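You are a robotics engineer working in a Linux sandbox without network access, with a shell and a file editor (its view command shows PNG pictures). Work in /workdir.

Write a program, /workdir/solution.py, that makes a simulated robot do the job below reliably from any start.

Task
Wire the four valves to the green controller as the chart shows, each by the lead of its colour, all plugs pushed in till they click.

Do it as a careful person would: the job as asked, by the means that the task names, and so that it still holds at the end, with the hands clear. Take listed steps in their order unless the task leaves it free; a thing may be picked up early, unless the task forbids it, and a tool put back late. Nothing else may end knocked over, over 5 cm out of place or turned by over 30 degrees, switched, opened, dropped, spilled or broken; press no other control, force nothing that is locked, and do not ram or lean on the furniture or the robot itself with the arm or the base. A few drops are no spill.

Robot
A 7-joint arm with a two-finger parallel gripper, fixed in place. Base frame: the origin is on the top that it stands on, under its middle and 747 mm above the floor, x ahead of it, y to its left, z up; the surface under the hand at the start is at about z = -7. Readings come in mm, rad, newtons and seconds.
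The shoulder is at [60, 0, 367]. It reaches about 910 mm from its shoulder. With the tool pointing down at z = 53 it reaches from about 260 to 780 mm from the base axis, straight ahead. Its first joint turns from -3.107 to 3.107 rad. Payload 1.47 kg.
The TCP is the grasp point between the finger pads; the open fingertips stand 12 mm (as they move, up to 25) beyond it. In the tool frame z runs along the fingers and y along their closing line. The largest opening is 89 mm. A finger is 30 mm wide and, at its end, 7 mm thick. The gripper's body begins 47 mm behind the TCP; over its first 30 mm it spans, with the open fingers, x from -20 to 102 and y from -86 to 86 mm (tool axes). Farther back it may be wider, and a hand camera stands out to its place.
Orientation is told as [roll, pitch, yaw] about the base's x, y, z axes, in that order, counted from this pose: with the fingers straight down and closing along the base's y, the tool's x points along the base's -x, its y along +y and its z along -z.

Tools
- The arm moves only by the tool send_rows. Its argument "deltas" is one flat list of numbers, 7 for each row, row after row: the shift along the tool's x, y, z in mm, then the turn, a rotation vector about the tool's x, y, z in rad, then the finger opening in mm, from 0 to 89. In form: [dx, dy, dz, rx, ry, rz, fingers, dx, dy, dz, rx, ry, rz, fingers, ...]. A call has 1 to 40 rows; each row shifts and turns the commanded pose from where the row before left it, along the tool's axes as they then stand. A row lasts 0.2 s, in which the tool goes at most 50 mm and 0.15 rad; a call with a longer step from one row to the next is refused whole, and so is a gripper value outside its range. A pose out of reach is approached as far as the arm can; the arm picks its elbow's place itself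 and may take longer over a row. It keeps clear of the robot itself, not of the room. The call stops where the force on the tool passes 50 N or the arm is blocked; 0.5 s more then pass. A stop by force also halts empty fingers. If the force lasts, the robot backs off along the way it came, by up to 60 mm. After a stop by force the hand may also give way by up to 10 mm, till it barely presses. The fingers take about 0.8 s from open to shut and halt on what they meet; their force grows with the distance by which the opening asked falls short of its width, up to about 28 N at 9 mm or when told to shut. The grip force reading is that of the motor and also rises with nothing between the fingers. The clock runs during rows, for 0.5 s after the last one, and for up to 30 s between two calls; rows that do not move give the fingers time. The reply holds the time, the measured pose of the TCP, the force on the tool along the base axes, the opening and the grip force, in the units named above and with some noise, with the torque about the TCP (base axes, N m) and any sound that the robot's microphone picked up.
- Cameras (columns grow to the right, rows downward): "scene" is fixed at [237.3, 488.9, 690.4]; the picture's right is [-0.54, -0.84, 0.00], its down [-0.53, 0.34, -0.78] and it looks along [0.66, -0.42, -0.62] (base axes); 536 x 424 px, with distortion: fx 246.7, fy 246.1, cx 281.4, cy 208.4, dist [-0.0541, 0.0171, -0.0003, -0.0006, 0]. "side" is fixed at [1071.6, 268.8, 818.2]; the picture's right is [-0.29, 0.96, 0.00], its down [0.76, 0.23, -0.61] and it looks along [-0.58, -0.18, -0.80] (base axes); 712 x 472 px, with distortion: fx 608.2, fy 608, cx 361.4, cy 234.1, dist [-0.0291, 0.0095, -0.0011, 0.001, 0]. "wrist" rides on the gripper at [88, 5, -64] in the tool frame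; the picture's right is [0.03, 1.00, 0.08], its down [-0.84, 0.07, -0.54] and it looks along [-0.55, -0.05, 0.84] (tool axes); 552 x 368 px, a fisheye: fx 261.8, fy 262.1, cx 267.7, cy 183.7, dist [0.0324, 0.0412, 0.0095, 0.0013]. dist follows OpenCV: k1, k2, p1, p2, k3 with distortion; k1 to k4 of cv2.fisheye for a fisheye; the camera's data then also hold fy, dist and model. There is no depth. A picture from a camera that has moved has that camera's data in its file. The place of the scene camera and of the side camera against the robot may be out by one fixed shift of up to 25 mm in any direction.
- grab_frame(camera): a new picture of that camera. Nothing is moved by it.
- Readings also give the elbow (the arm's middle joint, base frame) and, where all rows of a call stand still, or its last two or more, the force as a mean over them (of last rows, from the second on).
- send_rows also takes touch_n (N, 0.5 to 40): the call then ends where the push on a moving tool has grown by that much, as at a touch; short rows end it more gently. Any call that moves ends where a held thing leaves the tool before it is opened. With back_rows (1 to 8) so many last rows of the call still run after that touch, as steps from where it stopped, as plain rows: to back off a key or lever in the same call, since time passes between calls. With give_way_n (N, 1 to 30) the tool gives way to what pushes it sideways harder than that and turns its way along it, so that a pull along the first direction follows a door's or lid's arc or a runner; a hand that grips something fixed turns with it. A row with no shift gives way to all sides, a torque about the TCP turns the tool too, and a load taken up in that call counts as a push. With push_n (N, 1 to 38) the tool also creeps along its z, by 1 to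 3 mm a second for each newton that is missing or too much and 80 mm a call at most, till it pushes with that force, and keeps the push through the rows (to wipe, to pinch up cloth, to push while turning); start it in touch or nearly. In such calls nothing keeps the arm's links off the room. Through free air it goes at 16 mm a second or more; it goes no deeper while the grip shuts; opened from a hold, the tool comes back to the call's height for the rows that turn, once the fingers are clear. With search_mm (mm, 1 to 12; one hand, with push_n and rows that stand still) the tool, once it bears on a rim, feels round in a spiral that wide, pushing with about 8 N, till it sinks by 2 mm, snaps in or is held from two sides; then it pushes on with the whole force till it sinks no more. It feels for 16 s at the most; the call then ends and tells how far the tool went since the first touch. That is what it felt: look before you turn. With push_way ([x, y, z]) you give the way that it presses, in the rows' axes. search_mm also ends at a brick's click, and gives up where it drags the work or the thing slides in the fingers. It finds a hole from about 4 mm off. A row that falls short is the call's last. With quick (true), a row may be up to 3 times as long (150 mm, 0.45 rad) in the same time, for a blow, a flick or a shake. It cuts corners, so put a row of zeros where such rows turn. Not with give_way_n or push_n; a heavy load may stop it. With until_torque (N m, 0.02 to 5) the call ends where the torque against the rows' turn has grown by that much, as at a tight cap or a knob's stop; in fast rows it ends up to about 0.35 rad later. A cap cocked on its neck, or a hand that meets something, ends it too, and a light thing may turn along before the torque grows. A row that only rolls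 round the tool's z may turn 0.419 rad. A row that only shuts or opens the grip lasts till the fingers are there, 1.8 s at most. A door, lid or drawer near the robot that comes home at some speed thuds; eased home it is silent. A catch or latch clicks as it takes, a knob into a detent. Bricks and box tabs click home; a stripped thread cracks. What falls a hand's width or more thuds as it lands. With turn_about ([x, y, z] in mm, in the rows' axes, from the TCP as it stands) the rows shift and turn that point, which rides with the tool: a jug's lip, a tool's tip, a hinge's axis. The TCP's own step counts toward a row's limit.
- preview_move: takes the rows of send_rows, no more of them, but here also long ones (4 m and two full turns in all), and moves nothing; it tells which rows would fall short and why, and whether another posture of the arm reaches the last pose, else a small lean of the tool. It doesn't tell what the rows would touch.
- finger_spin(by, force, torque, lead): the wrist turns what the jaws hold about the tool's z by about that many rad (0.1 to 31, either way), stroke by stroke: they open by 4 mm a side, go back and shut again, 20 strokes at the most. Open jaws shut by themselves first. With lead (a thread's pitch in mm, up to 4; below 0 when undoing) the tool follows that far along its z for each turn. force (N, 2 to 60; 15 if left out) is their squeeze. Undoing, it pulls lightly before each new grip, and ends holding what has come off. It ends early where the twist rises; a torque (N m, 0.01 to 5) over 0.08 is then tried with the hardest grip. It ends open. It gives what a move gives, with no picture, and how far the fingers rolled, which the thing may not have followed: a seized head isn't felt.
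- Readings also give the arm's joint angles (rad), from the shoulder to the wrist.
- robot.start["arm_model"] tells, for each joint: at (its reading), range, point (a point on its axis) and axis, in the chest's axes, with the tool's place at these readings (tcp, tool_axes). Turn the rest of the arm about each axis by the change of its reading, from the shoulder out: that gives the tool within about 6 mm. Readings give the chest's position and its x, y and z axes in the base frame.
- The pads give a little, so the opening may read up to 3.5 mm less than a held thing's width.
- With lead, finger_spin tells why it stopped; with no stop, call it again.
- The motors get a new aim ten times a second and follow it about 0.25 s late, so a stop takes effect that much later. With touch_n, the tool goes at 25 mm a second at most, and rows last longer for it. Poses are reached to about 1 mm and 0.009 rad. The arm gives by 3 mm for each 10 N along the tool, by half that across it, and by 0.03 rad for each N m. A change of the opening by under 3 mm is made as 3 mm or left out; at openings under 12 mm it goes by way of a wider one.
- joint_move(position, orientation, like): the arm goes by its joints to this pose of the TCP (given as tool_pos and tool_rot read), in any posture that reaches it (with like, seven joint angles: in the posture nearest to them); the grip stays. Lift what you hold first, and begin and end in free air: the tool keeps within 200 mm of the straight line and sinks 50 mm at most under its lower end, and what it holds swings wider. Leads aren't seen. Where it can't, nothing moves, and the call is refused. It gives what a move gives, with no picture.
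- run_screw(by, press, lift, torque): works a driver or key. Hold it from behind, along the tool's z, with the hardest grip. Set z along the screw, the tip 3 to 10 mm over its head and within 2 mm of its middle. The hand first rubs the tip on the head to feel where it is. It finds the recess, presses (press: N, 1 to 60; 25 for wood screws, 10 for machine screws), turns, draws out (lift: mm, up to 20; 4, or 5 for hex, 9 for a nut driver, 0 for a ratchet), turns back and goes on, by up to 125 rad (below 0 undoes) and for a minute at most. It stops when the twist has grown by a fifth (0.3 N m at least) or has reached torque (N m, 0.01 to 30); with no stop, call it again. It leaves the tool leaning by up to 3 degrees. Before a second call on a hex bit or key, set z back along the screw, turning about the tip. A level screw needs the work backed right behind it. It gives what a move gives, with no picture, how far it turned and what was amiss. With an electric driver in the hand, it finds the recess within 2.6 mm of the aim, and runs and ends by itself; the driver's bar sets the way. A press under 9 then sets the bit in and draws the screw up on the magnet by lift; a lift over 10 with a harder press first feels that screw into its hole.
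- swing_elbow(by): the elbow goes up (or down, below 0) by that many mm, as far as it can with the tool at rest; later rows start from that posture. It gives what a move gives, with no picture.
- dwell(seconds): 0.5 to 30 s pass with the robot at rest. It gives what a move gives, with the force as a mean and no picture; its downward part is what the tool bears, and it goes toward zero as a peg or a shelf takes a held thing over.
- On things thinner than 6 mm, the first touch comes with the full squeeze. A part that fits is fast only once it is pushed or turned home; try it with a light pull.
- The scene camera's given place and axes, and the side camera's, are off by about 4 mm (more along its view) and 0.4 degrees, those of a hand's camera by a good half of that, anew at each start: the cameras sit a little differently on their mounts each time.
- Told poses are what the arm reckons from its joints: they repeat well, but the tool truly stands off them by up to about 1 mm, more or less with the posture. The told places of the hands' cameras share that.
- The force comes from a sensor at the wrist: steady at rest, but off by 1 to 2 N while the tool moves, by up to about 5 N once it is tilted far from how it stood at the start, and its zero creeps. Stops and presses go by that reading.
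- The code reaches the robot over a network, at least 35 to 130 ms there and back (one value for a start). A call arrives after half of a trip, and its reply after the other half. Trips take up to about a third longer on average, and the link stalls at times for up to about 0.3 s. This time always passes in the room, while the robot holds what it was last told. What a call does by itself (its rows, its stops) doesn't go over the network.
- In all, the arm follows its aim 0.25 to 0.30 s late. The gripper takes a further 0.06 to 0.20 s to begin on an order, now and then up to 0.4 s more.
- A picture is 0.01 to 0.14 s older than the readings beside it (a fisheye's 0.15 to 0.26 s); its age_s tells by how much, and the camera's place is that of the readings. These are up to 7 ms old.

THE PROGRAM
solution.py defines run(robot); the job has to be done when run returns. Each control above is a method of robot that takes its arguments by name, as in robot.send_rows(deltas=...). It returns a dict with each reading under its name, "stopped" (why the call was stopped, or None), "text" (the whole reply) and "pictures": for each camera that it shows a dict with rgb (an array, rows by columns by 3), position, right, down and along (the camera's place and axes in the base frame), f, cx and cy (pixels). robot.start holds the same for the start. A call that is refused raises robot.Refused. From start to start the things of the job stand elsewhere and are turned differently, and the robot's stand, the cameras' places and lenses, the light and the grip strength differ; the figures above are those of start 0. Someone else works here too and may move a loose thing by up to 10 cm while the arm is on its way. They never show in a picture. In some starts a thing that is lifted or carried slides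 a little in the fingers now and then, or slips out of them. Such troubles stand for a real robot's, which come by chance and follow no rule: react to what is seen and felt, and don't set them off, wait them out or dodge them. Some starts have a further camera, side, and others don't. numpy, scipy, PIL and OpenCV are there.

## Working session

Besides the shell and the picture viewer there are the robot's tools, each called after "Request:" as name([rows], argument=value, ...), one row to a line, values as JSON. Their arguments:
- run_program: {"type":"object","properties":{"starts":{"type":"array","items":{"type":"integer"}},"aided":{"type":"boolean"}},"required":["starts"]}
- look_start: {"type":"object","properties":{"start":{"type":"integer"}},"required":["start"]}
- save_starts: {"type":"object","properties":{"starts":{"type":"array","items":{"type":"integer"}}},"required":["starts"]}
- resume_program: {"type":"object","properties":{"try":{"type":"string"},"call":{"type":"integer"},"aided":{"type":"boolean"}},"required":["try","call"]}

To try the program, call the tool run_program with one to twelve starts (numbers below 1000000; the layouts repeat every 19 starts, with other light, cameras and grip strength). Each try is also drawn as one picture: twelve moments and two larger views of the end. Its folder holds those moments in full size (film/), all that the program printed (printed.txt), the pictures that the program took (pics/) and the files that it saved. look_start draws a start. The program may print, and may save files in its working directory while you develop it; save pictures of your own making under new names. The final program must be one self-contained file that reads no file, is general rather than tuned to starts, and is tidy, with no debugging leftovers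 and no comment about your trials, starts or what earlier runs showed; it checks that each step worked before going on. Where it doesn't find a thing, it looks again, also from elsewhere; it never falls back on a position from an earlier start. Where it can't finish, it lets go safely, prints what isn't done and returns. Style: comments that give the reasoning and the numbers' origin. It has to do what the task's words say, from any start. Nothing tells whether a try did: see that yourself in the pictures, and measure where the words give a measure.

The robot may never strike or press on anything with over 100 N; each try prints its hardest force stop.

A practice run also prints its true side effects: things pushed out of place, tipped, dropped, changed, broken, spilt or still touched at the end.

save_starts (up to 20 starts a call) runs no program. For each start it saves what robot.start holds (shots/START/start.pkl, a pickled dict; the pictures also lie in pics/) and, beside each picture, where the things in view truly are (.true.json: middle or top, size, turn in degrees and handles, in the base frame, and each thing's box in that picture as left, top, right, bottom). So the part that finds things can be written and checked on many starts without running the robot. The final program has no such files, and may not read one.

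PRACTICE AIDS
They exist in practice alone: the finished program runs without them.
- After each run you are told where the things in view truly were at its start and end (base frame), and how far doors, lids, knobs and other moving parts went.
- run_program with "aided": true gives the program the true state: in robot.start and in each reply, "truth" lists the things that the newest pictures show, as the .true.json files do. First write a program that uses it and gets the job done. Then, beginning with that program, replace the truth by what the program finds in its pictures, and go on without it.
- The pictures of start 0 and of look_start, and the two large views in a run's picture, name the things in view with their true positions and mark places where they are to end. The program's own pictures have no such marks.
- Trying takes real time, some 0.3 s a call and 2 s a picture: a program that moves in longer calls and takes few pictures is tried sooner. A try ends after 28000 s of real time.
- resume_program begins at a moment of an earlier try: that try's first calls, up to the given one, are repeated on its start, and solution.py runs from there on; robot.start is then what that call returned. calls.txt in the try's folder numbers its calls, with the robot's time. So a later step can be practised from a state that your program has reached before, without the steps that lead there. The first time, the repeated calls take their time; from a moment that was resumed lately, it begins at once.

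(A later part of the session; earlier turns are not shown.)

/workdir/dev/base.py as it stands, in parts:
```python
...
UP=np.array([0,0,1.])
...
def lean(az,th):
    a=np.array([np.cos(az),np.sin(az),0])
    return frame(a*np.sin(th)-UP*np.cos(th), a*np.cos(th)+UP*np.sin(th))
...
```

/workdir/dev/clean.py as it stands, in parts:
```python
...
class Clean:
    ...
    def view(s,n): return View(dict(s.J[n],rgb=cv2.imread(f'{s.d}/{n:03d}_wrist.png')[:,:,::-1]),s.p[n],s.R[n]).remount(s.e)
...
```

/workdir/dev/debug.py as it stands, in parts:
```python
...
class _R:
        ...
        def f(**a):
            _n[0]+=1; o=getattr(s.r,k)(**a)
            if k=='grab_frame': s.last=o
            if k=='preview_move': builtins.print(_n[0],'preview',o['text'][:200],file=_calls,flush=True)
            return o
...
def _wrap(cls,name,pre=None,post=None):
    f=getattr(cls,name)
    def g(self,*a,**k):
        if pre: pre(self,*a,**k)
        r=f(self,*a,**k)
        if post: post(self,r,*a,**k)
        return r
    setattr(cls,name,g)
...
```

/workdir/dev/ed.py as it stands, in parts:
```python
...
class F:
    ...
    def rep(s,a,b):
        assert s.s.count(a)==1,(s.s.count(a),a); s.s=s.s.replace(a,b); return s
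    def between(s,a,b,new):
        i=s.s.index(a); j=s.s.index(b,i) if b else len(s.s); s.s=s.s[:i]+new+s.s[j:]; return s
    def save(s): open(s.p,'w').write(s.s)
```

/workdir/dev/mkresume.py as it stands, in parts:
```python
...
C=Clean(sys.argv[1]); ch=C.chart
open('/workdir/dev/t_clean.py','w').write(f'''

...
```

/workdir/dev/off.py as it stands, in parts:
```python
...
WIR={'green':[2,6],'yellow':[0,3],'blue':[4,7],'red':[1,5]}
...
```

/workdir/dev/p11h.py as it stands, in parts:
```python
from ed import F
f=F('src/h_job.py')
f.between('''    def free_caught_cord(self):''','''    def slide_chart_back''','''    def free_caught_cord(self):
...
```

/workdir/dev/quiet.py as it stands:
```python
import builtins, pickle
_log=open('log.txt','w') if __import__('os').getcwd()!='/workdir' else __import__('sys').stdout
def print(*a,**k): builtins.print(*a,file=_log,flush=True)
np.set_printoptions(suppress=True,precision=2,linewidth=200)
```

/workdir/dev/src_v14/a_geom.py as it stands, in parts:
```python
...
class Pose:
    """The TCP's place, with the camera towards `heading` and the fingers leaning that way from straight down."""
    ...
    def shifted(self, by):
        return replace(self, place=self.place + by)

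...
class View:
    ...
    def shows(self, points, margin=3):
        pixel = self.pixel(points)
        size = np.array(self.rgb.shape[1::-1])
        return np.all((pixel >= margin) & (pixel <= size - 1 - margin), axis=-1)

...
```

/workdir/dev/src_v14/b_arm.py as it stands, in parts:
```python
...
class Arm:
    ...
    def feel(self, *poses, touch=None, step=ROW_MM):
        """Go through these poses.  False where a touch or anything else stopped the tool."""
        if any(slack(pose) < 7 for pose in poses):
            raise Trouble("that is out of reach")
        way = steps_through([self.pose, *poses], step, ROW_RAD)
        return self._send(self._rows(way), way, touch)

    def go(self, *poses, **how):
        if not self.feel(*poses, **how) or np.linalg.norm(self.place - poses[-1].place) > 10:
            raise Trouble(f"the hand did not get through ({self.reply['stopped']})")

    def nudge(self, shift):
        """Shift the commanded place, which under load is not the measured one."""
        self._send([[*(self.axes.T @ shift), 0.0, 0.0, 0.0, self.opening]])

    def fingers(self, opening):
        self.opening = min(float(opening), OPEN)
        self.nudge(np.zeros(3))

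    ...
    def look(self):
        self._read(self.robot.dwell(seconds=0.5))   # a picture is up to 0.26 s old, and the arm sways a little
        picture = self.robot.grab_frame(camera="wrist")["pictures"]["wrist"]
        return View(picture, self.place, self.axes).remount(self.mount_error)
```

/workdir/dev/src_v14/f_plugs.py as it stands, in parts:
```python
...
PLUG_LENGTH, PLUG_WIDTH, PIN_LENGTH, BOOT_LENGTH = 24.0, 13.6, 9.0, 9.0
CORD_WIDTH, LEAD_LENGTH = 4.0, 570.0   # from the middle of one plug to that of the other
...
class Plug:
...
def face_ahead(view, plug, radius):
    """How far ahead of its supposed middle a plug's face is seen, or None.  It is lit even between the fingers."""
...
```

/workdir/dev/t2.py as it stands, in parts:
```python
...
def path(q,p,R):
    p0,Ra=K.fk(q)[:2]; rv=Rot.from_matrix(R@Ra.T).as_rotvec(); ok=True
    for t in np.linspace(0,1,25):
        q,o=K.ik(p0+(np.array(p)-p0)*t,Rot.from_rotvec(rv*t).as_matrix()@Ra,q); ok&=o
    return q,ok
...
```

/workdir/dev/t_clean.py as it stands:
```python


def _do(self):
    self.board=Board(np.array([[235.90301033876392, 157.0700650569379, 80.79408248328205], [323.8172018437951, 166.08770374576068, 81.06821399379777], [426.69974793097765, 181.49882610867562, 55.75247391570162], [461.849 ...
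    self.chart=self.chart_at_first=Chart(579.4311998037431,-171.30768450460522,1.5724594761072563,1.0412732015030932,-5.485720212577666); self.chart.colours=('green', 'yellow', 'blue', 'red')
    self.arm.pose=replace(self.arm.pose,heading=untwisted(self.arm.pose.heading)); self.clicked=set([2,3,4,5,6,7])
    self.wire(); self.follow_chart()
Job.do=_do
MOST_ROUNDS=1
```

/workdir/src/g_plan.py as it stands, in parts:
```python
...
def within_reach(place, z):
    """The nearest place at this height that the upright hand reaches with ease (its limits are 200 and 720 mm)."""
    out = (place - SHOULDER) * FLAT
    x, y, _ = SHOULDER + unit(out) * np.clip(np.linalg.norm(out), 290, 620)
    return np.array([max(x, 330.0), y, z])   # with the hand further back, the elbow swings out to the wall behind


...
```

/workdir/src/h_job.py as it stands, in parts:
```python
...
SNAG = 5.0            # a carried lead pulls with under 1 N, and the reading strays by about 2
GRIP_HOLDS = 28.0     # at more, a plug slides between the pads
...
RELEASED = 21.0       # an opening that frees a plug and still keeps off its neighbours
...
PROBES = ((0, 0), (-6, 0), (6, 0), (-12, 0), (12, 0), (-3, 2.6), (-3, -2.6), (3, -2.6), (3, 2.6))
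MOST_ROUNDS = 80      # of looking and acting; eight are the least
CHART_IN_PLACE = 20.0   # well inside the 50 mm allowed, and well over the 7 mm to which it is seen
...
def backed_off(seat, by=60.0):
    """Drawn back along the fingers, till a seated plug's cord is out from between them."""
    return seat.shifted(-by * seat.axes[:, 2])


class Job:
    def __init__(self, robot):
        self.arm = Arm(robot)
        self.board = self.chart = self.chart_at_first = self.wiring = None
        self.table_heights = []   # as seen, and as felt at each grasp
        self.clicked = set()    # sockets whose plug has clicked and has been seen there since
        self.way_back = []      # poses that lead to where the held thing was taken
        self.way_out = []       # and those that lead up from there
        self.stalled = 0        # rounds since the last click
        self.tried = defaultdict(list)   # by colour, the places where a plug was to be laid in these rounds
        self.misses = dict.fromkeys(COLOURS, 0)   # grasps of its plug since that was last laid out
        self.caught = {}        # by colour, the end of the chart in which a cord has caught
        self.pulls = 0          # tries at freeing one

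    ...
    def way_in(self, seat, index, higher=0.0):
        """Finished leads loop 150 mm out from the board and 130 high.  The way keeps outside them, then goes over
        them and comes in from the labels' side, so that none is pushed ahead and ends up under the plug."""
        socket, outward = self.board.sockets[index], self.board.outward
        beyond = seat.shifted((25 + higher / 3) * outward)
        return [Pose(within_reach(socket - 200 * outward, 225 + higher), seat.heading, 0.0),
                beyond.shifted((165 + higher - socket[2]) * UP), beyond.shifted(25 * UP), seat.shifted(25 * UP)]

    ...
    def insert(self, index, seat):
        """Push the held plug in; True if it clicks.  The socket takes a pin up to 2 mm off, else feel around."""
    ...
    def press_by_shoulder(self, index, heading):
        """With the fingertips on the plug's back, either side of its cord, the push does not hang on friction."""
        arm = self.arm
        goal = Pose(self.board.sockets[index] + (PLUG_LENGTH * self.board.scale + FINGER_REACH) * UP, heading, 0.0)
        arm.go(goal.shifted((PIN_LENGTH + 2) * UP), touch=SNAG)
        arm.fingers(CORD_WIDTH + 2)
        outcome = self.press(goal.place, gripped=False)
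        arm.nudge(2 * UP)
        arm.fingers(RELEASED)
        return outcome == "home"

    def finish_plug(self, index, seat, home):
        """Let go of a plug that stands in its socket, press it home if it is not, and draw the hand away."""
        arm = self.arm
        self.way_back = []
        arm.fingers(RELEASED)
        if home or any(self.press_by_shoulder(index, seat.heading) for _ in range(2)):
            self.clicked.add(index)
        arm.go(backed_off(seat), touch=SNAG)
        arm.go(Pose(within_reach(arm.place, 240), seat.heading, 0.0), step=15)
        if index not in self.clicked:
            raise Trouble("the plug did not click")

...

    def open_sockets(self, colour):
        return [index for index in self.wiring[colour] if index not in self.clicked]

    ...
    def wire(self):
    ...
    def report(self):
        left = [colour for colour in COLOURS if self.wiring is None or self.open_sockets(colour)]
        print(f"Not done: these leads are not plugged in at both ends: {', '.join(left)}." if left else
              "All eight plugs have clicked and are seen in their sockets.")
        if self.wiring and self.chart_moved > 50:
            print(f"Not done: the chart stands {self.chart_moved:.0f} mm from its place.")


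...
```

```bash
cd /workdir; ls runs/058_start20025/pics | head; python3 - <<'E'
import cv2,numpy as np,glob
fs=sorted(glob.glob('/workdir/runs/054_start20025/pics/*_wrist.png'),key=lambda f:int(f.split('/')[-1].split('_')[0]))
N=[int(f.split('/')[-1].split('_')[0]) for f in fs]; print(N[-32:])
g=sorted(glob.glob('/workdir/runs/058_start20025/pics/*_wrist.png'))
print(g)
ims=[cv2.resize(cv2.imread(f)[40:260,130:430],None,fx=2,fy=2,interpolation=cv2.INTER_CUBIC) for f in g[-2:]]
row2=[cv2.resize(cv2.imread(f),(600,400),interpolation=cv2.INTER_CUBIC) for f in fs[-5:-3]]
cv2.imwrite('/tmp/m.png',np.vstack([np.hstack(ims),np.hstack(row2)]))
E
```

```text
1089_wrist.json
1089_wrist.png
1107_wrist.json
1107_wrist.png
[1014, 1017, 1020, 1023, 1029, 1046, 1049, 1052, 1055, 1058, 1065, 1074, 1083, 1105, 1108, 1111, 1115, 1118, 1124, 1141, 1144, 1147, 1150, 1153, 1159, 1168, 1178, 1199, 1202, 1205, 1208, 1214]
['/workdir/runs/058_start20025/pics/1089_wrist.png', '/workdir/runs/058_start20025/pics/1107_wrist.png']
```

View /tmp/m.png

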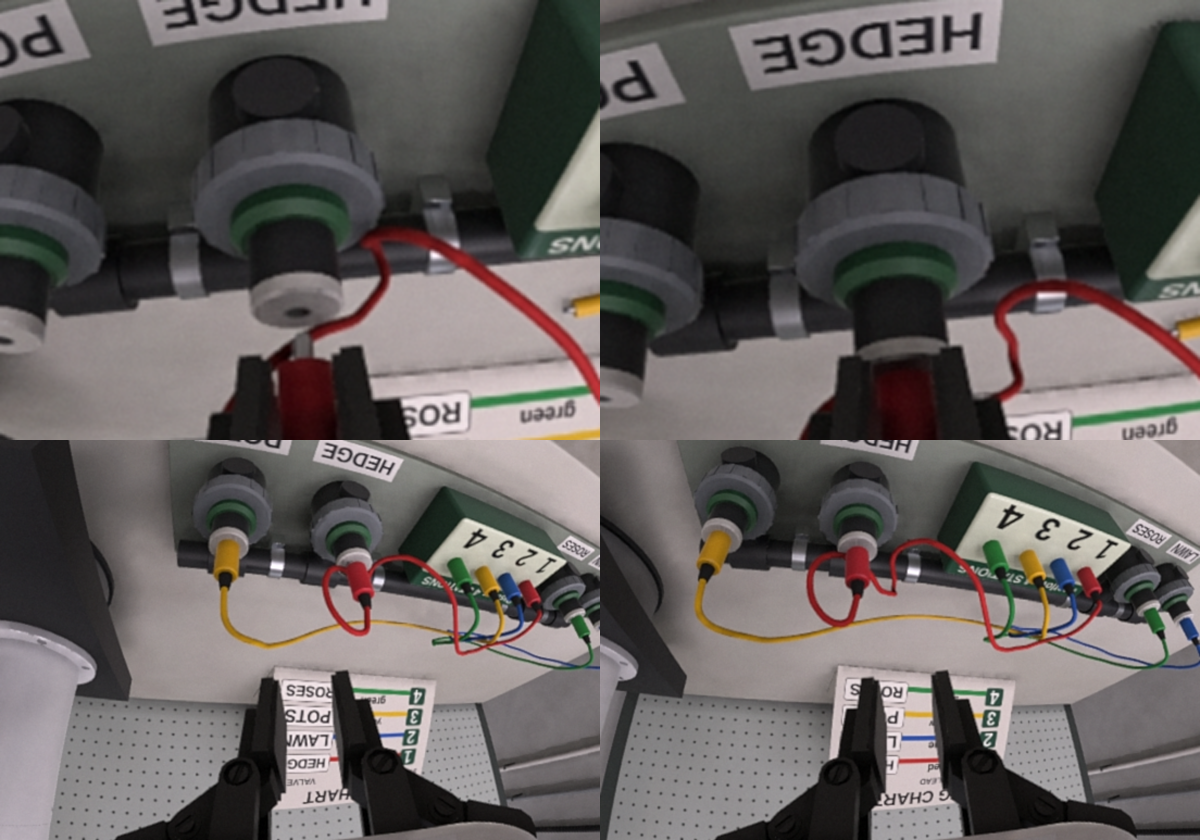

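```bash
cd /workdir; cat src/f_plugs.py src/d_colour.py
```

```text
# ------------------------------------------------------------------- plugs

# A plug as measured in close wrist pictures, for a board of scale 1: its coloured body, the pin
# in front of that and the black boot behind it.
PLUG_LENGTH, PLUG_WIDTH, PIN_LENGTH, BOOT_LENGTH = 24.0, 13.6, 9.0, 9.0
CORD_WIDTH, LEAD_LENGTH = 4.0, 570.0   # from the middle of one plug to that of the other


@dataclass
class Plug:
    colour: str
    middle: np.ndarray   # of the coloured body
    way: np.ndarray      # from the cord to the pin
    seated: bool = False


@dataclass
class Outline:
    """What one view shows of a plug: points that fill it, the ray to its middle, its long way, its size as angles."""
    view: View
    body: np.ndarray
    ray: np.ndarray
    way: np.ndarray
    length: float
    width: float


def disc(radius):
    return cv2.getStructuringElement(cv2.MORPH_ELLIPSE, (2 * round(radius) + 1,) * 2)


def outline_at(view, colour, point):
    """The outline of the thick coloured thing that is seen at this point, or None."""
    mm, ray = 0.5, unit(point - view.origin)
    steps = np.arange(-32, 32.1, mm)
    across = unit(np.cross(view.axes[:, 1], ray))
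    points = grid(point, across, np.cross(ray, across), steps, steps)   # square on, so that nothing is skewed
    strength = view.sample(points, view.colours[colour])
    near = np.linalg.norm(points - point, axis=2) < 6
    full = np.percentile(strength[near], 75)
    if full < PLUG_COLOUR:
        return None
    # Closing bridges a gleam or a cord that lies across; opening takes cords away.
    mask = cv2.morphologyEx((strength > 0.4 * full).astype(np.uint8), cv2.MORPH_CLOSE, disc(3 / mm))
    labels = cv2.connectedComponents(cv2.morphologyEx(mask, cv2.MORPH_OPEN, disc(4.5 / mm)))[1]
    if not labels[near].any():
        return None
    body = points[labels == np.bincount(labels[near])[1:].argmax() + 1]
    if not view.shows(body).all() or np.linalg.norm(body - point, axis=1).max() > 31:
        return None
    middle = body.mean(0)
    ways = np.linalg.svd(body - middle, full_matrices=False)[2]
    length, width = np.ptp(body @ ways[:2].T, axis=0) / np.linalg.norm(middle - view.origin)
    return Outline(view, body, unit(middle - view.origin), ways[0], length, width)


def outlines_in(view, colour, table):
    """The outlines of all things of this colour that are thicker than two cords and not cut short by a finger."""
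    mask = cv2.morphologyEx((view.colours[colour] > PLUG_COLOUR).astype(np.uint8), cv2.MORPH_CLOSE, disc(2))
    depth = cv2.distanceTransform(mask, cv2.DIST_L2, 5)
    found = []
    for pixels in blobs((depth == cv2.dilate(depth, disc(6))) & (depth > 2), 1):
        pixel = pixels[len(pixels) // 2]
        point = view.at_height(pixel, table + PLUG_WIDTH / 2)
        half_width = depth[pixel[1], pixel[0]] * np.linalg.norm(point - view.origin) / view.focal[0]
        if view.ray(pixel)[2] < -0.4 and CORD_WIDTH < half_width < 1.5 * PLUG_WIDTH:
            outline = outline_at(view, colour, point)
            if outline and all(np.linalg.norm(outline.ray - other.ray) > outline.width / 2 for other in found):
                found.append(outline)
    fingers = view.open_fingers()
    return [outline for outline in found if not view.sample(outline.body[None], fingers).any()]


def plug_from(colour, middle, outlines):
    """The plug whose axis lies along all these outlines."""
    # Each outline puts the axis into a plane; a round one tells little.  In doubt the plug lies level.
    planes = [np.cross(o.ray, o.way) * (o.length / o.width - 1) for o in outlines] + [0.12 * UP]
    way = np.linalg.svd(np.array(planes))[2][2]

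    def cord_side(sign):
        """The boot is black and the cord goes on behind it; ahead of the pin there is neither."""
        side = unit(np.cross(way, outlines[0].ray))
        boot = grid(middle, side, sign * way, np.arange(-1.0, 2), PLUG_LENGTH / 2 + np.arange(3.0, BOOT_LENGTH + 1))
        cord = grid(middle, side, sign * way, np.arange(-6.0, 7), PLUG_LENGTH / 2 + BOOT_LENGTH + np.arange(3.0, 12))
        return sum(np.minimum(o.view.sample(cord, o.view.colours[colour]).max(1) / CORD_COLOUR, 1).mean()
                   - 2 * o.view.sample(boot).mean() / np.median(o.view.rgb) for o in outlines)

    return Plug(colour, middle, way if cord_side(-1) > cord_side(1) else -way)


def find_plugs(views, colour, board):
    """All plugs of this colour that at least two of the views agree on, the best seen first."""
    table, width = board.origin[2], PLUG_WIDTH * board.scale
    outlines = [outline for view in views for outline in outlines_in(view, colour, table)]

    def agreeing(point):
        ranges = [np.linalg.norm(point - o.view.origin) for o in outlines]
        return [o for o, far in zip(outlines, ranges)
                if np.linalg.norm(o.view.origin + far * o.ray - point) < 3.5
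                and 0.75 < o.width * far / width < 1.6 and o.length * far / width < 2.5]

    plugs = []
    while True:
        points = [meet([a.view.origin, b.view.origin], [a.ray, b.ray])
                  for a, b in itertools.combinations(outlines, 2) if a.view is not b.view]
        group = max((agreeing(point) for point in points if table < point[2] < table + 160), key=len, default=[])
        if len(group) < 2:
            return plugs
        middle = meet([o.view.origin for o in group], [o.ray for o in group])
        # Among many views, two rays may cross by chance, but hardly just on the table.
        if len(group) + (middle[2] < table + width) > len(views) / 4:
            plugs.append(plug_from(colour, middle, group))
        outlines = [o for o in outlines if np.linalg.norm(np.cross(o.ray, middle - o.view.origin)) > width / 2]


def face_ahead(view, plug, radius):
    """How far ahead of its supposed middle a plug's face is seen, or None.  It is lit even between the fingers."""
    side = unit(np.cross(plug.way, view.origin - plug.middle))
    ahead = np.arange(-6.0, 30, 0.25)
    top = grid(plug.middle + radius * np.cross(side, plug.way), side, plug.way, np.arange(-4.0, 4.1), ahead)
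    strength = ndimage.gaussian_filter1d(np.median(view.sample(top, view.colours[plug.colour]), axis=1), 2)
    fall = strength[:-12] - strength[12:]
    return ahead[fall.argmax() + 6] if fall.max() > PLUG_COLOUR / 2 else None


def cord_hides_pin(view, plug):
    """Whether another lead crosses in front of a plug's pin.  Behind it, the grey pin would break its colour."""
    side = unit(np.cross(plug.way, view.origin - plug.middle))
    pin = grid(plug.middle, plug.way, side, PLUG_LENGTH / 2 + np.arange(1.5, PIN_LENGTH), np.arange(-3.0, 4))
    return any(view.sample(pin, view.colours[other]).max(1).min() > 1.5 * PLUG_COLOUR
               for other in COLOURS if other != plug.colour)


def trace_cord(views, colour, table):
    """Points on the cord of this colour: along the ray of each of its pixels, where other views see it too."""
    gaps, ridges = [], []
    for view in views:
        mask = (cv2.morphologyEx(view.colours[colour], cv2.MORPH_TOPHAT, disc(9)) > CORD_COLOUR).astype(np.uint8)
        inside, outside = (cv2.distanceTransform(m, cv2.DIST_L2, 5) for m in (mask, 1 - mask))
        gap = cv2.GaussianBlur(outside - inside, (0, 0), 0.8)   # in pixels, below 0 on the cord
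        gaps.append(gap)
        ridges.append(np.argwhere((gap < 0) & (gap < cv2.erode(gap, disc(1)) + 0.15))[:, ::-1])
    heights, found = table + np.arange(2.0, 170, 1.5), [np.empty((0, 3))]
    for view, ridge in zip(views, ridges):
        ridge = ridge[view.ray(ridge)[:, 2] < -0.6]   # at a flatter angle the height is too unsure
        if len(ridge) == 0:
            continue
        points = view.at_height(ridge[:, None], heights)
        seen = np.array([np.where(other.shows(points), np.clip(other.sample(points, gap), -1.5, 2), 1)
                         for other, gap in zip(views, gaps) if other is not view])
        best = (seen.sum(0) + 0.1 * np.sqrt(heights - table)).argmin(1)   # in doubt, the lower place
        rays = np.arange(len(ridge))
        witnesses = (seen[:, rays, best] < 0.3).sum(0) + (heights[best] < table + 10)   # the table counts as one
        found.append(points[rays, best][witnesses > len(views) / 4])
    points = np.vstack(found)
    points = points[cKDTree(points).query_ball_point(points, 5.0, return_length=True) >= 6]
    points[points[:, 2] < table + 10, 2] = heights[0]   # a cord that lies on the table is seen up to that high
    return points


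# ----------------------------------------------------------------- colours

# Hue in degrees of each lead once the picture's cast is taken out, and how far it may stray.
HUES = {"red": (0, 22), "yellow": (47, 18), "green": (138, 35), "blue": (222, 25)}
CORD_COLOUR, PLUG_COLOUR = 0.14, 0.3   # least saturations: a thin cord is paled by the blur


def balanced(rgb):
    """The picture with the table's grey as (1, 1, 1): the table fills most of its brighter half."""
    grey = rgb.mean(2)
    return rgb / np.median(rgb[grey >= np.median(grey)], axis=0).astype(np.float32)


def colour_strengths(rgb):
    """For each lead colour, the saturation of the pixels that have its hue; and the brightness of all."""
    hue, saturation, value = cv2.split(cv2.cvtColor(cv2.GaussianBlur(balanced(rgb), (0, 0), 0.6), cv2.COLOR_RGB2HSV))
    # Saturation is the same in light and shade, but near black it is mere grain.
    strength = saturation * np.minimum(value / 0.3, 1)
    return {colour: strength * (np.abs((hue - middle + 180) % 360 - 180) < spread)
            for colour, (middle, spread) in HUES.items()}, value


def blobs(mask, least):
    """The pixels (column, row) of each connected part of a mask that has at least so many."""
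    count, labels, stats, _ = cv2.connectedComponentsWithStats(mask.astype(np.uint8))
    return [np.argwhere(labels == i)[:, ::-1] for i in range(1, count) if stats[i, cv2.CC_STAT_AREA] >= least]
```

```bash
cd /workdir; cat src/a_geom.py; cat dev/ed.py; cat build.sh; cat dev/sum.sh
```

```text
"""Wire four valves to the controller as the chart shows.

The sockets face up and the plugs lie flat, so each plug has to be turned by a
right angle.  The hand takes it leaning far forward over its cord and then
leans back until the pin points down.  All measuring is done with the wrist
camera, whose mounting error is worked out from views of the eight sockets.

The job goes in rounds.  Each looks at the leads afresh and does one thing:
it plugs in a plug, or it moves one that cannot be taken as it lies.  So a
slip, or a lead that someone has moved, costs no more than a round.

Lengths are in mm, forces in N, angles in rad; places are in the base frame.
"""
import itertools
from collections import defaultdict
from contextlib import suppress
from dataclasses import dataclass, replace

import cv2
import numpy as np
from scipy import ndimage
from scipy.optimize import least_squares, linear_sum_assignment
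from scipy.spatial import cKDTree
from scipy.spatial.transform import Rotation

deg = np.radians
UP = np.array([0.0, 0.0, 1.0])
FLAT = 1 - UP                               # times a vector, its level part
FINGERS_DOWN = np.diag([-1.0, 1.0, -1.0])   # the tool's axes at roll = pitch = yaw = 0
COLOURS = ("red", "yellow", "green", "blue")


class Trouble(Exception):
    """A step did not have the effect that it should have had."""


# ---------------------------------------------------------------- geometry

def unit(v):
    v = np.asarray(v, float)
    return v / np.linalg.norm(v, axis=-1, keepdims=True)


def level(heading):
    """The level unit vector with this heading."""
    return np.array([np.cos(heading), np.sin(heading), 0.0])


def heading_of(v):
    return float(np.arctan2(v[1], v[0]))


def wrap(angle):
    return (angle + np.pi) % (2 * np.pi) - np.pi


def rotation(vector):
    return cv2.Rodrigues(np.asarray(vector, float))[0]


def turn_of(matrix):
    return Rotation.from_matrix(matrix).as_rotvec()


@dataclass
class Pose:
    """The TCP's place, with the camera towards `heading` and the fingers leaning that way from straight down."""
    place: np.ndarray
    heading: float   # not wrapped, so that it also tells which way round the wrist turns
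    lean: float
    tilt: float = 0.0   # sideways, about the tool's x

    @property
    def axes(self):
        ahead = level(self.heading)
        z = ahead * np.sin(self.lean) - UP * np.cos(self.lean)
        x = ahead * np.cos(self.lean) + UP * np.sin(self.lean)
        return np.column_stack([x, np.cross(z, x), z]) @ rotation([self.tilt, 0, 0])

    def shifted(self, by):
        return replace(self, place=self.place + by)

    def tipped(self, by, about):
        """Leaning that much more, with the point `about` kept in its place."""
        tipped = replace(self, place=about, lean=self.lean + by)
        return tipped.shifted(tipped.axes @ ((self.place - about) @ self.axes))

    def steps_to(self, goal, mm, rad):
        """Even steps to another pose, none longer than given."""
        angles = np.array([self.heading, self.lean, self.tilt])
        shift, turns = goal.place - self.place, [goal.heading, goal.lean, goal.tilt] - angles
        count = int(np.ceil(max(np.linalg.norm(shift) / mm, (np.hypot(*turns[:2]) + abs(turns[2])) / rad, 1)))
        return [Pose(self.place + part * shift, *(angles + part * turns)) for part in np.arange(1, count + 1) / count]


def steps_through(poses, mm, rad):
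    return [step for pose, goal in zip(poses, poses[1:]) for step in pose.steps_to(goal, mm, rad)]


def box_distance(points, boxes):
    """The distance of points from the nearest of some boxes, each given by its lowest and highest corner."""
    return np.min([np.linalg.norm(points - np.clip(points, low, high), axis=-1) for low, high in boxes], axis=0)


def grid(origin, across, along, cols, rows):
    """Points of a plane, laid out like the pixels of a picture."""
    return origin + cols[None, :, None] * across + rows[:, None, None] * along


def meet(origins, rays):
    """The point nearest to all rays."""
    across = [np.eye(3) - np.outer(r, r) for r in rays]
    return np.linalg.lstsq(sum(across), sum(a @ o for a, o in zip(across, origins)), rcond=None)[0]


class View:
    """A wrist picture with the fisheye camera that took it."""

    def __init__(self, picture, tcp, tool_axes):
        self.rgb = np.asarray(picture["rgb"], np.float32)
        self.colours, self.brightness = colour_strengths(self.rgb)
        self.tcp, self.tool_axes = tcp, tool_axes
        self.told_origin = np.array(picture["position"], float)
        self.told_axes = np.column_stack([picture["right"], picture["down"], picture["along"]])
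        self.origin, self.axes = self.told_origin, self.told_axes
        self.focal = np.array([picture["f"], picture["fy"]], float)
        self.middle = np.array([picture["cx"], picture["cy"]]) - 0.5   # counted from the first pixel's middle
        self.dist = np.array(picture["dist"], float)

    def remount(self, error):
        """Correct the told pose by the mounting error: a shift and a turn in the tool frame."""
        self.origin = self.told_origin + self.tool_axes @ error[:3]
        self.axes = rotation(self.tool_axes @ error[3:]) @ self.told_axes
        return self

    def _bend(self, angle):
        return angle * np.polyval([*self.dist[::-1], 1.0], angle * angle)

    def pixel(self, points):
        local = (np.asarray(points, float) - self.origin) @ self.axes
        radius = np.hypot(local[..., 0], local[..., 1]) + 1e-9
        scale = self._bend(np.arctan2(radius, local[..., 2])) / radius
        return self.middle + self.focal * local[..., :2] * scale[..., None]

    def ray(self, pixels):
        flat = (np.asarray(pixels, float) - self.middle) / self.focal
        radius = np.linalg.norm(flat, axis=-1, keepdims=True) + 1e-9
        angles = np.linspace(0.0, 1.5, 600)
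        angle = np.interp(radius, self._bend(angles), angles)
        return np.concatenate([flat / radius * np.sin(angle), np.cos(angle)], -1) @ self.axes.T

    def at_height(self, pixels, z):
        ray = self.ray(pixels)
        return self.origin + ray * ((z - self.origin[2]) / ray[..., 2])[..., None]

    def shows(self, points, margin=3):
        pixel = self.pixel(points)
        size = np.array(self.rgb.shape[1::-1])
        return np.all((pixel >= margin) & (pixel <= size - 1 - margin), axis=-1)

    def open_fingers(self):
        """A mask of what the wide open fingers cover."""
        mask = np.zeros(self.rgb.shape[:2], np.uint8)
        for side in (-1, 1):
            corners = np.array(list(itertools.product((-15.5, 15.5), (44 * side, 53 * side), (12.5, -30))))
            pixels = self.pixel(self.tcp + corners @ self.tool_axes.T)
            cv2.fillConvexPoly(mask, cv2.convexHull(pixels.round().astype(np.int32)), 1)
        return mask

    def sample(self, points, image=None):
        """The picture (or an image made from it) at a grid of points in the room."""
        pixel = self.pixel(points).astype(np.float32)
        image = self.rgb if image is None else image
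        return cv2.remap(image, pixel[..., 0], pixel[..., 1], cv2.INTER_LINEAR)


import re
class F:
    def __init__(s,n): s.p='/workdir/'+n; s.s=open(s.p).read()
    def rep(s,a,b):
        assert s.s.count(a)==1,(s.s.count(a),a); s.s=s.s.replace(a,b); return s
    def between(s,a,b,new):
        i=s.s.index(a); j=s.s.index(b,i) if b else len(s.s); s.s=s.s[:i]+new+s.s[j:]; return s
    def save(s): open(s.p,'w').write(s.s)
#!/bin/bash
cd /workdir; cat src/*.py "$@" > solution.py; python3 -m py_compile solution.py
#!/bin/bash
# short summary of runs
for d in /workdir/runs/$1*; do echo "== $(basename $d)"; grep -E "^(plug in|laid|Looking|Stopping|Done|All eight|Not done|The |  HEARD|  shoulder|Trace|FILLED|press again|  -> [op]|[A-Za-z]*Error|free)" $d/log.txt | sed -e 's/the commanded pose.*//' -e 's/the hand did not get through (stopped in//' -e 's/^plug in /+/' -e 's/^\(+[a-z]\)[a-z]* \([0-9]\) .*/\1\2/' -e 's/^laid out.*/lay/' -e "s/Looking again: /!/" -e "s/The \(.\).* lead can.t be taken as it lies./\1NOWAY/" -e "/^FILLED/s/, //g" -e "s/^FILLED.*/F/" -e "s/the force on the tool changed by as much as was asked/TOUCH/" -e "s/  HEARD heard: //" -e 's/^\(Done\|All eight\).*/Done/' -e 's/  -> //' -e 's/on the rim/rim/' -e 's/a finger landed on something./landed/' -e 's/ row [0-9]*: //' -e 's/the held thing left the tool; /LEFT/' -e 's/the fingers closed to \(.*\) mm, which is/\1/' | cut -c1-70 | uniq -c | awk '{n=$1; $1=""; sub(/^ +/,""); printf "%s%s|",$0,(n>1?"*"n:"")}'; echo; done
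```

```bash
cd /workdir; ./build.sh; cd dev; head -20 plot.py; cat base.py | head; cat > gap.py <<'E'
from clean import *
from multiprocessing import Pool
def one(run):
    C=Clean(run); B=C.B
    ns=[n for n in C.N if -34<C.lean[n]<-26 and 190<C.p[n][2]<220][-4:]
    V=[C.view(n) for n in ns]; out=run+f' s{B.scale:.3f}'
    col={i:c for c,I in WIR.items() for i in I}
    for i in range(8):
        P=Plug(col[i],B.sockets[i]+12*UP,-UP); g=[]
        for v in V:
            if v.shows(np.array([P.middle]),20).all() and np.linalg.norm(v.origin-P.middle)<270:
                f=face_ahead(v,P,PLUG_WIDTH*B.scale/2); g.append('--' if f is None else f'{12-f:.1f}')
        out+=' | '+' '.join(g)
    return out
if __name__=='__main__':
    runs=sorted(os.path.basename(d) for d in glob.glob('/workdir/runs/'+sys.argv[1]+'*'))
    with Pool(4) as p:
        for o in p.map(one,runs): print(o)
E
timeout 550 python3 gap.py 054
```

```text
from off import *
COL=dict(red=(255,60,60),yellow=(255,220,0),green=(0,220,80),blue=(80,140,255))
def plot(sc,extra=(),s=.62):
    B=sc.board; im=np.zeros((int(640*s),int(840*s),3),np.uint8)
    top=lambda l:(int((l[0]+420)*s),int((80-l[1])*s)); side=lambda l:(int((l[0]+420)*s),int((630-l[2])*s))
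    for lo,hi in B.PARTS*B.scale:
        for f in (top,side): cv2.rectangle(im,f(lo),f(hi),(90,90,90))
    ch=sc.chart; cv2.line(im,top(B.local(ch.foot-ch.right*200*ch.scale)),top(B.local(ch.foot+ch.right*200*ch.scale)),(200,200,200))
    for c in COLOURS:
        for l in B.local(sc.cords[c]):
            for f in (top,side): cv2.circle(im,f(l),0,COL[c])
        for p in sc.loose[c]: cv2.arrowedLine(im,top(B.local(p.middle-12*p.way)),top(B.local(p.middle+21*p.way)),COL[c],2,tipLength=.4)
    for p in extra:
        for f in (top,side): cv2.circle(im,f(B.local(p)),3,(255,255,255))
    return im
if __name__=='__main__':
    ims=[]
    for a in sys.argv[2:]:
        r,ns=a.split(':')
        for n in ns.split(','):
import numpy as np, cv2, pickle, time
from scipy.spatial.transform import Rotation as Rot
R0=np.diag([-1.,1.,-1.])
UP=np.array([0,0,1.])
def unit(v):
    v=np.asarray(v,float); return v/np.linalg.norm(v)
def rot_of(rpy): return Rot.from_euler('xyz',rpy).as_matrix()@R0
def rpy_of(R): return Rot.from_matrix(R@R0.T).as_euler('xyz')
def frame(z,x):
    z=unit(z); x=unit(np.asarray(x,float)-z*np.dot(x,z)); return np.c_[x,np.cross(z,x),z]
054_start20025 s1.062 | 0.5 -0.5 | 3.0 2.2 2.2 | 1.2 1.0 -0.5 | 1.8 1.5 0.0 | 1.0 0.0 | 1.2 0.2 | 1.5 | 1.2
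054_start21028 s1.078 | -0.5 0.0 | -0.2 0.2 0.2 | 0.2 0.8 0.5 0.8 | -0.2 -0.2 0.0 | 1.0 1.0 1.0 | 0.5 0.8 | 0.2 | 0.8
054_start22006 s1.078 | 0.0 0.0 | 0.8 0.5 0.8 | 0.8 0.5 | 0.0 0.2 0.0 | 0.8 0.2 | 0.0 -0.2 | 1.0 | 1.0
054_start23019 s1.008 | 1.0 0.5 | 1.0 1.0 0.5 | 1.2 1.0 1.2 | 0.8 0.0 0.0 | 1.2 1.0 | 1.0 0.8 | 2.0 | 0.8
054_start24031 s1.046 | 0.2 0.0 | 1.0 0.8 0.5 | 0.8 0.5 0.8 | 0.2 0.2 0.0 | 0.5 0.2 | 0.8 0.0 | 0.8 | 0.8
054_start25005 s1.022 | 1.2 0.2 | 1.2 0.8 0.2 | 1.5 1.0 0.5 | 0.5 -0.2 -0.5 | 0.5 0.0 | 0.2 -0.2 | 0.5 | 0.5
054_start26013 s1.045 | 0.2 0.5 | 0.8 1.2 0.8 | 1.5 1.2 | 1.0 0.8 | 0.8 0.2 | 0.8 0.2 | 0.5 | 0.5
054_start27021 s0.999 | 0.5 0.2 0.2 | 0.5 0.5 0.5 | 0.8 1.0 0.5 | 0.2 -0.2 -0.5 | 0.8 0.0 | 0.8 0.0 | 1.0 | 0.8
054_start28011 s1.015 | 0.0 0.0 | 0.0 0.5 0.0 | 1.0 1.2 | 0.5 0.2 -0.2 | 0.8 0.2 | 1.0 0.8 | 1.2 | 1.2
054_start29019 s1.010 | 1.5 0.5 | 2.0 2.0 1.0 | 2.0 1.5 1.8 | 1.5 1.2 0.5 | 1.5 1.0 | 1.2 0.8 | 1.5 | 0.8
```

```bash
cd /workdir; python3 - <<'E'
s=open('dev/t_clean.py').read()
i=s.index('    self.wire()'); head=s[:i]
open('dev/t_head.txt','w').write(head)
body='''    arm=self.arm; arm.opening=RELEASED; seat=arm.pose; sc=self.board.scale
    def gap(i,c):
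        half=PLUG_LENGTH*sc/2
        return half-face_ahead(arm.look(),Plug(c,self.board.sockets[i]+half*UP,-UP),PLUG_WIDTH*sc/2)
    def true():
        for t in arm.reply.get('truth') or []:
            if t['name']=='red plug' and t['centre'][0]<400: print('        true',t['centre'],t['tilt'],'F',arm.force,'w',arm.width,arm.heard)
    print('gap',gap(1,'red')); true()
    arm.fingers(0); true()
    for _ in range(10): arm.nudge(2.5*UP); true()
    arm.look()
    back=self.way_in(seat,1)[-2::-1]
    arm.go(*back,touch=SNAG); arm.look(); arm.go(*self.way_in(seat,1,50),touch=SNAG); arm.look()
    arm.go(seat.shifted(10*UP),touch=SNAG); arm.look(); true()
Job.do=_do
'''
open('dev/t_ins.py','w').write(head+body)
E
./build.sh dev/quiet.py dev/debug.py dev/t_ins.py
```

```text
(no output)
```

Request:
resume_program(try="054_start20025", call=1030, aided=true)

```text
start 20025: the program ran to its end; ended at 1959 s after 24 calls; force stops 0; side effects: wi red lead b is still touched; picture: runs/059_start20025/film.png
truly, at the start (base frame, mm): red lead middle [591.0, 68.0, -3.0]; red plug middle [852.0, 140.0, 1.0], turned 101.0 degrees; red plug middle [334.0, 56.0, 1.0], turned 80.0 degrees; blue lead middle [554.0, 14.0, -3.0]; blue plug middle [818.0, 115.0, 1.0], turned 115.0 degrees; blue plug middle [291.0, -54.0, 1.0], turned -118.0 degrees; yellow lead middle [439.0, 8.0, -3.0]; yellow plug middle [698.0, 31.0, 1.0], turned 131.0 degrees; yellow plug middle [208.0, -47.0, 1.0], turned 159.0 degrees; green lead middle [456.0, -121.0, -3.0]; green plug middle [711.0, -47.0, 1.0], turned -117.0 degrees; green plug middle [216.0, -123.0, 1.0], turned -146.0 degrees; wiring chart middle [582.0, -273.0, 124.0], turned -179.0 degrees
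truly, at the end (base frame, mm): red lead middle [393.0, 158.0, 96.0]; red plug middle [532.0, 193.0, 64.0], turned 82.0 degrees; red plug middle [323.0, 167.0, 102.0], turned 6.0 degrees; blue lead middle [636.0, 123.0, 61.0]; blue plug middle [724.0, 207.0, 89.0], turned -23.0 degrees; blue plug middle [497.0, 189.0, 63.0], turned 94.0 degrees; yellow lead middle [609.0, 99.0, 46.0]; yellow plug middle [462.0, 185.0, 64.0], turned -78.0 degrees; yellow plug middle [555.0, -32.0, 1.0], turned -69.0 degrees; green lead middle [563.0, 114.0, 66.0]; green plug middle [636.0, 198.0, 89.0], turned -84.0 degrees; green plug middle [426.0, 182.0, 63.0], turned 147.0 degrees
```

```bash
cd /workdir; cat runs/059_start20025/log.txt; cat > dev/close.py <<'E'
import cv2,numpy as np,glob,sys
g=sorted(glob.glob(f'/workdir/runs/{sys.argv[1]}/pics/*_wrist.png'),key=lambda f:int(f.split('/')[-1].split('_')[0]))
if len(sys.argv)>2: g=[g[int(k)] for k in sys.argv[2].split(',')]
ims=[cv2.resize(cv2.imread(f)[60:290,130:430],None,fx=1.4,fy=1.4,interpolation=cv2.INTER_CUBIC) for f in g]
while len(ims)%3: ims.append(ims[0]*0)
cv2.imwrite('/tmp/m.png',np.vstack([np.hstack(ims[i:i+3]) for i in range(0,len(ims),3)]))
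E
python3 dev/close.py 059_start20025
```

```text
    [v1 call 2] true red plug [-3.2  0.1 28.4] tilt 3
gap 2.488542139368011
        true [323.0, 167.0, 92.0] 3 F [-1.13 -0.41 -0.87] w 21.6 
        true [323.0, 167.0, 92.0] 3 F [-0.83 -0.28 -0.71] w 14.3 
        true [323.0, 167.0, 92.0] 3 F [ 0.23  0.79 -7.34] w 14.3 
  HEARD heard: pop
        true [323.0, 167.0, 97.0] 3 F [-1.84  0.33 -2.48] w 14.3 heard: pop
        true [323.0, 167.0, 98.0] 3 F [-1.22 -0.58 -0.77] w 14.3 
        true [323.0, 167.0, 101.0] 3 F [-0.88 -0.65 -0.85] w 14.3 
        true [323.0, 167.0, 104.0] 3 F [-0.8  -0.54 -1.03] w 14.3 
        true [323.0, 167.0, 107.0] 3 F [-1.21 -0.56 -1.16] w 14.3 
        true [323.0, 167.0, 109.0] 3 F [-1.12 -0.46 -0.91] w 14.3 
        true [323.0, 167.0, 111.0] 3 F [-1.12 -0.69 -1.  ] w 14.3 
        true [323.0, 167.0, 114.0] 3 F [-1.02 -0.47 -0.96] w 14.3 
        true [322.0, 167.0, 116.0] 3 F [-0.9  -0.83 -0.99] w 14.3 
    [v2 call 15] true red plug [-2.7 -0.5 28.9] tilt 3
    [v3 call 18] true red plug [-2.6  0.5 28.4] tilt 30
    [v4 call 21] true red plug [-3.2 -0.6 28.7] tilt 3
    [v5 call 24] true red plug [-3.  -0.8 28.9] tilt 3
        true [323.0, 167.0, 102.0] 3 F [-1.15 -0.38 -0.88] w 14.3 
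Not done: these leads are not plugged in at both ends: red, yellow.
```

View /tmp/m.png

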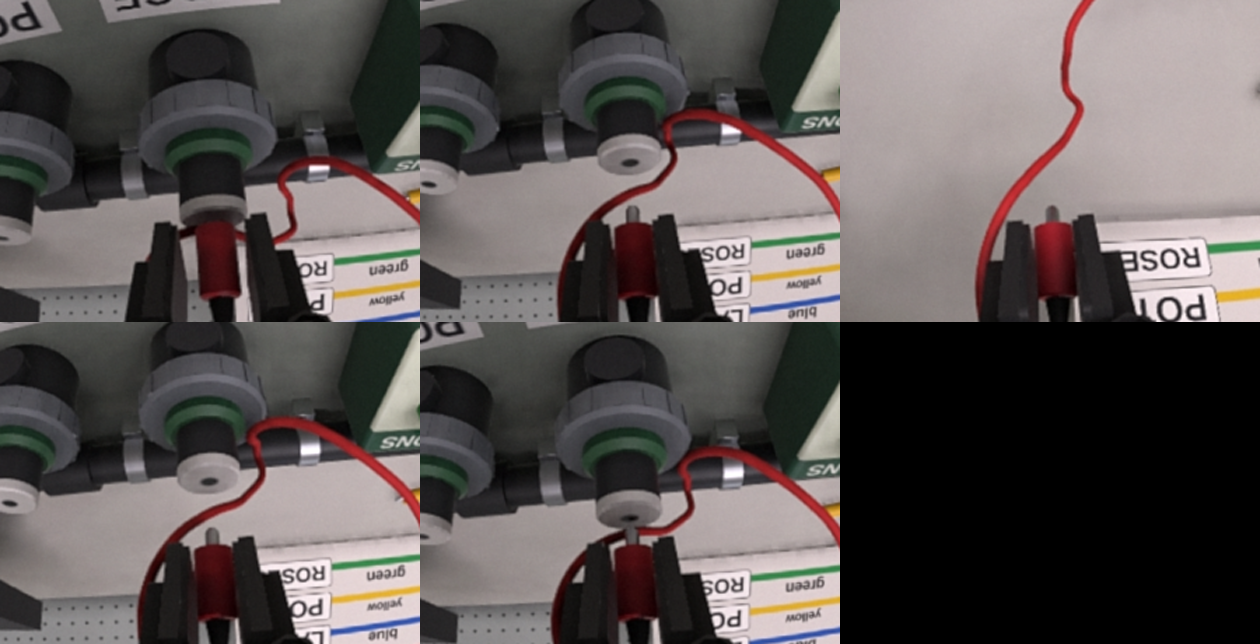

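```bash
cd /workdir; grep -n "FINGER_REACH *[,=]" src/*.py | head -3; cd dev; python3 - <<'E'
from ed import F
f=F('src/h_job.py')
f.rep('''MOST_ROUNDS = 80 ''','''SEATED = 1.7          # the most gap under a plug that is home; a cord pinched there leaves 2.5 or more
MOST_ROUNDS = 80 ''')
f.rep('''        self.way_back = []      # poses''','''        self.gaps = {}          # by socket, how far its plug was last seen to stand above it
        self.way_back = []      # poses''')
f.rep('''        arm.go(goal.shifted((PIN_LENGTH + 2) * UP), touch=SNAG)
        arm.fingers(CORD_WIDTH + 2)''','''        if not arm.feel(goal.shifted((PIN_LENGTH + 2) * UP), touch=SNAG):
            return False
        arm.fingers(CORD_WIDTH + 2)''')
f.between('    def finish_plug(','        arm.go(backed_off(seat), touch=SNAG)\n        arm.go(Pose(within_reach(arm.place, 240)','''    def settle(self, index, seat, home):
        """Let go of a plug that stands in its socket, press it home if it is not, and look for a gap under it."""
        arm, scale = self.arm, self.board.scale
        self.way_back = []
        arm.fingers(RELEASED)
        if not home:
            home = any(self.press_by_shoulder(index, seat.heading) for _ in range(2))
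            arm.feel(seat, touch=SNAG)   # from there the camera sees the plug's foot nearly level
        plug = Plug(self.colour_of(index), self.board.sockets[index] + PLUG_LENGTH / 2 * UP, -UP)
        face = face_ahead(arm.look(), plug, PLUG_WIDTH * scale / 2)
        self.gaps[index] = 0.0 if face is None else PLUG_LENGTH / 2 - face
        return home

    def unplug(self, index, seat):
        """Take the plug as it was held before and draw it out; False if it sits too fast for the pads."""
        arm = self.arm
        if arm.feel(seat.shifted(min(self.gaps[index], PIN_LENGTH) * UP), touch=SNAG):
            arm.fingers(0)
            if arm.feel(seat.shifted(25 * UP), touch=GRIP_HOLDS - 4, step=1):   # the stop comes 4 N late
                return True
        arm.fingers(RELEASED)
        return False

    def finish_plug(self, index, seat, home):
        """See a plug home and draw the hand away.  One may click even with a cord pinched under it.  Then it is taken
        out, and its pin sweeps the cord off the socket: first towards the leads, else towards the labels."""
        arm, way_back = self.arm, self.way_back
        home = self.settle(index, seat, home)
        for outward in (-20, 20):
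            if self.gaps[index] < SEATED or not way_back or not self.unplug(index, seat):
                break
            print(f"Once more: the {self.colour_of(index)} plug stood {self.gaps[index]:.1f} mm above its socket.")
            self.way_back = way_back
            low = seat.shifted((PIN_LENGTH * self.board.scale + 1.5) * UP)
            arm.go(low, low.shifted(outward * self.board.outward), low, touch=SNAG, step=3)
            home = self.settle(index, seat, self.insert(index, seat))
        if home:
            self.clicked.add(index)
''')
f.rep('''    def open_sockets(self, colour):''','''    def colour_of(self, index):
        return next(colour for colour, sockets in self.wiring.items() if index in sockets)

    def open_sockets(self, colour):''')
f.rep('''        if self.wiring and self.chart_moved > 50:''','''        for index in self.clicked:
            if self.gaps[index] >= SEATED:
                print(f"Not sure: a {self.colour_of(index)} plug seems to stand {self.gaps[index]:.1f} mm too high.")
        if self.wiring and self.chart_moved > 50:''')
f.save()
open('debug.py','a').write('''_wrap(Job,'settle',None,lambda s,r,i,seat,h:print('GAP',i,round(s.gaps[i],2),h,r))
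''')
s=open('t_head.txt').read()
open('t_ins.py','w').write(s+'''    arm=self.arm; arm.opening=RELEASED; self.gaps={i:0 for i in range(8)}
    seat=replace(arm.pose,place=SEAT); self.way_back=self.way_in(seat,1)[::-1]; print(arm.place-SEAT)
    self.finish_plug(1,seat,True); arm.look()
Job.do=_do
''')
E
head -1 ../runs/058_start20025/trace.txt | cut -c1-100
```

```text
src/g_plan.py:7:FINGER_REACH, FINGER_HALF, FINGER_THICK = 25.0, 15.0, 7.0   # of nearly shut fingers, from the TCP
0 1888.0 [321.8 185.4 126.8] [ 96. -33.] F [-0.85 -0.32 -0.89] w 14.3 q [ 0.51  0.24  0.35  2.44 -0.
```

```bash
cd /workdir; echo "SEAT=np.array([321.8,185.4,111.8])" >> dev/t_ins.py; ./build.sh dev/quiet.py dev/debug.py dev/t_ins.py
```

```text
(no output)
```

Request:
resume_program(try="054_start20025", call=1030)

```text
start 20025: the program ran to its end; ended at 1978 s after 51 calls; force stops 0; side effects: none; picture: runs/060_start20025/film.png
truly, at the start (base frame, mm): red lead middle [591.0, 68.0, -3.0]; red plug middle [852.0, 140.0, 1.0], turned 101.0 degrees; red plug middle [334.0, 56.0, 1.0], turned 80.0 degrees; blue lead middle [554.0, 14.0, -3.0]; blue plug middle [818.0, 115.0, 1.0], turned 115.0 degrees; blue plug middle [291.0, -54.0, 1.0], turned -118.0 degrees; yellow lead middle [439.0, 8.0, -3.0]; yellow plug middle [698.0, 31.0, 1.0], turned 131.0 degrees; yellow plug middle [208.0, -47.0, 1.0], turned 159.0 degrees; green lead middle [456.0, -121.0, -3.0]; green plug middle [711.0, -47.0, 1.0], turned -117.0 degrees; green plug middle [216.0, -123.0, 1.0], turned -146.0 degrees; wiring chart middle [582.0, -273.0, 124.0], turned -179.0 degrees
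truly, at the end (base frame, mm): red lead middle [401.0, 145.0, 88.0]; red plug middle [532.0, 192.0, 64.0], turned 82.0 degrees; red plug middle [324.0, 166.0, 89.0], turned 12.0 degrees; blue lead middle [636.0, 123.0, 62.0]; blue plug middle [724.0, 207.0, 89.0], turned -23.0 degrees; blue plug middle [497.0, 189.0, 63.0], turned 94.0 degrees; yellow lead middle [609.0, 99.0, 47.0]; yellow plug middle [462.0, 185.0, 64.0], turned -78.0 degrees; yellow plug middle [555.0, -32.0, 1.0], turned -69.0 degrees; green lead middle [563.0, 114.0, 66.0]; green plug middle [636.0, 198.0, 89.0], turned -84.0 degrees; green plug middle [426.0, 182.0, 63.0], turned 147.0 degrees
```

```bash
cd /workdir; cat runs/060_start20025/log.txt; python3 dev/close.py 060_start20025
```

```text
[-0.8 -0.1  2.2]
    [v1 call 3]
GAP 1 2.5 True True
  HEARD heard: pop
Once more: the red plug stood 2.5 mm above its socket.
   push [-0.7 -0.1  9. ] [ 0.08 -0.27  0.01] 14.3 
   push [ 0.  -0.1  7.7] [ 1.4  -0.46  0.69] 14.3 
   push [-0.1  0.1  6.4] [ 0.43 -0.57  2.03] 14.3 
   push [0.  0.2 5.2] [-0.26 -0.5   3.61] 14.3 
   push [-0.1  0.1  4.5] [-0.85 -1.    5.8 ] 14.3 
   push [0.1 0.  3.9] [-1.5  -0.19  7.78] 14.3 
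   push [-0.2  0.3  3.1] [-0.42 -0.3   9.78] 14.3 
   push [0.  0.  2.2] [-0.47 -0.82 12.17] 14.3 
   push [ 0.1 -0.2  1.6] [-1.08 -0.99 13.94] 14.3 
   push [ 0.1 -0.1  1.4] [-1.69 -1.57 17.17] 14.3 
   push [0.  0.5 0.4] [-2.38 -2.16 21.17] 14.3 
   push [0.  0.5 0.4] [-1.26 -1.44 22.46] 14.3 
   push [ 0.1  0.9 -0.3] [-2.06 -1.81 26.86] 14.3 
   push [-0.1  0.9 -1.3] [-2.54 -1.05 28.3 ] 14.3 
  -> part way
free: caught True call 27
  shoulder
   push [-0.42 -0.79  8.35] [-0.02 -0.53  0.98] 6.4 
   push [ 0.18 -0.09  6.25] [-0.16 -0.33  1.1 ] 6.4 
   push [-0.02  0.21  5.35] [-0.16 -0.65  1.27] 6.4 
   push [-0.22 -0.09  3.35] [-0.25 -0.39  1.22] 6.4 
   push [-0.32  0.01  2.75] [-0.57 -0.39  0.88] 6.4 
   push [0.18 0.41 2.25] [-1.   -0.26  4.27] 6.4 
   push [0.68 0.41 2.05] [-2.    0.37  7.57] 6.7 
   push [0.38 0.41 2.05] [-1.02 -0.31  9.48] 6.7 
   push [0.58 0.21 1.55] [-2.06  0.54 13.15] 6.7 
   push [ 0.18  0.31 -0.45] [-1.32  0.42 12.34] 6.7 heard: snap
   push [-0.02  0.91 -0.95] [-3.18  0.51 14.38] 4.8 
  -> home
    [v2 call 47]
GAP 1 0.25 False True
    [v3 call 51]
Not done: these leads are not plugged in at both ends: yellow.
```

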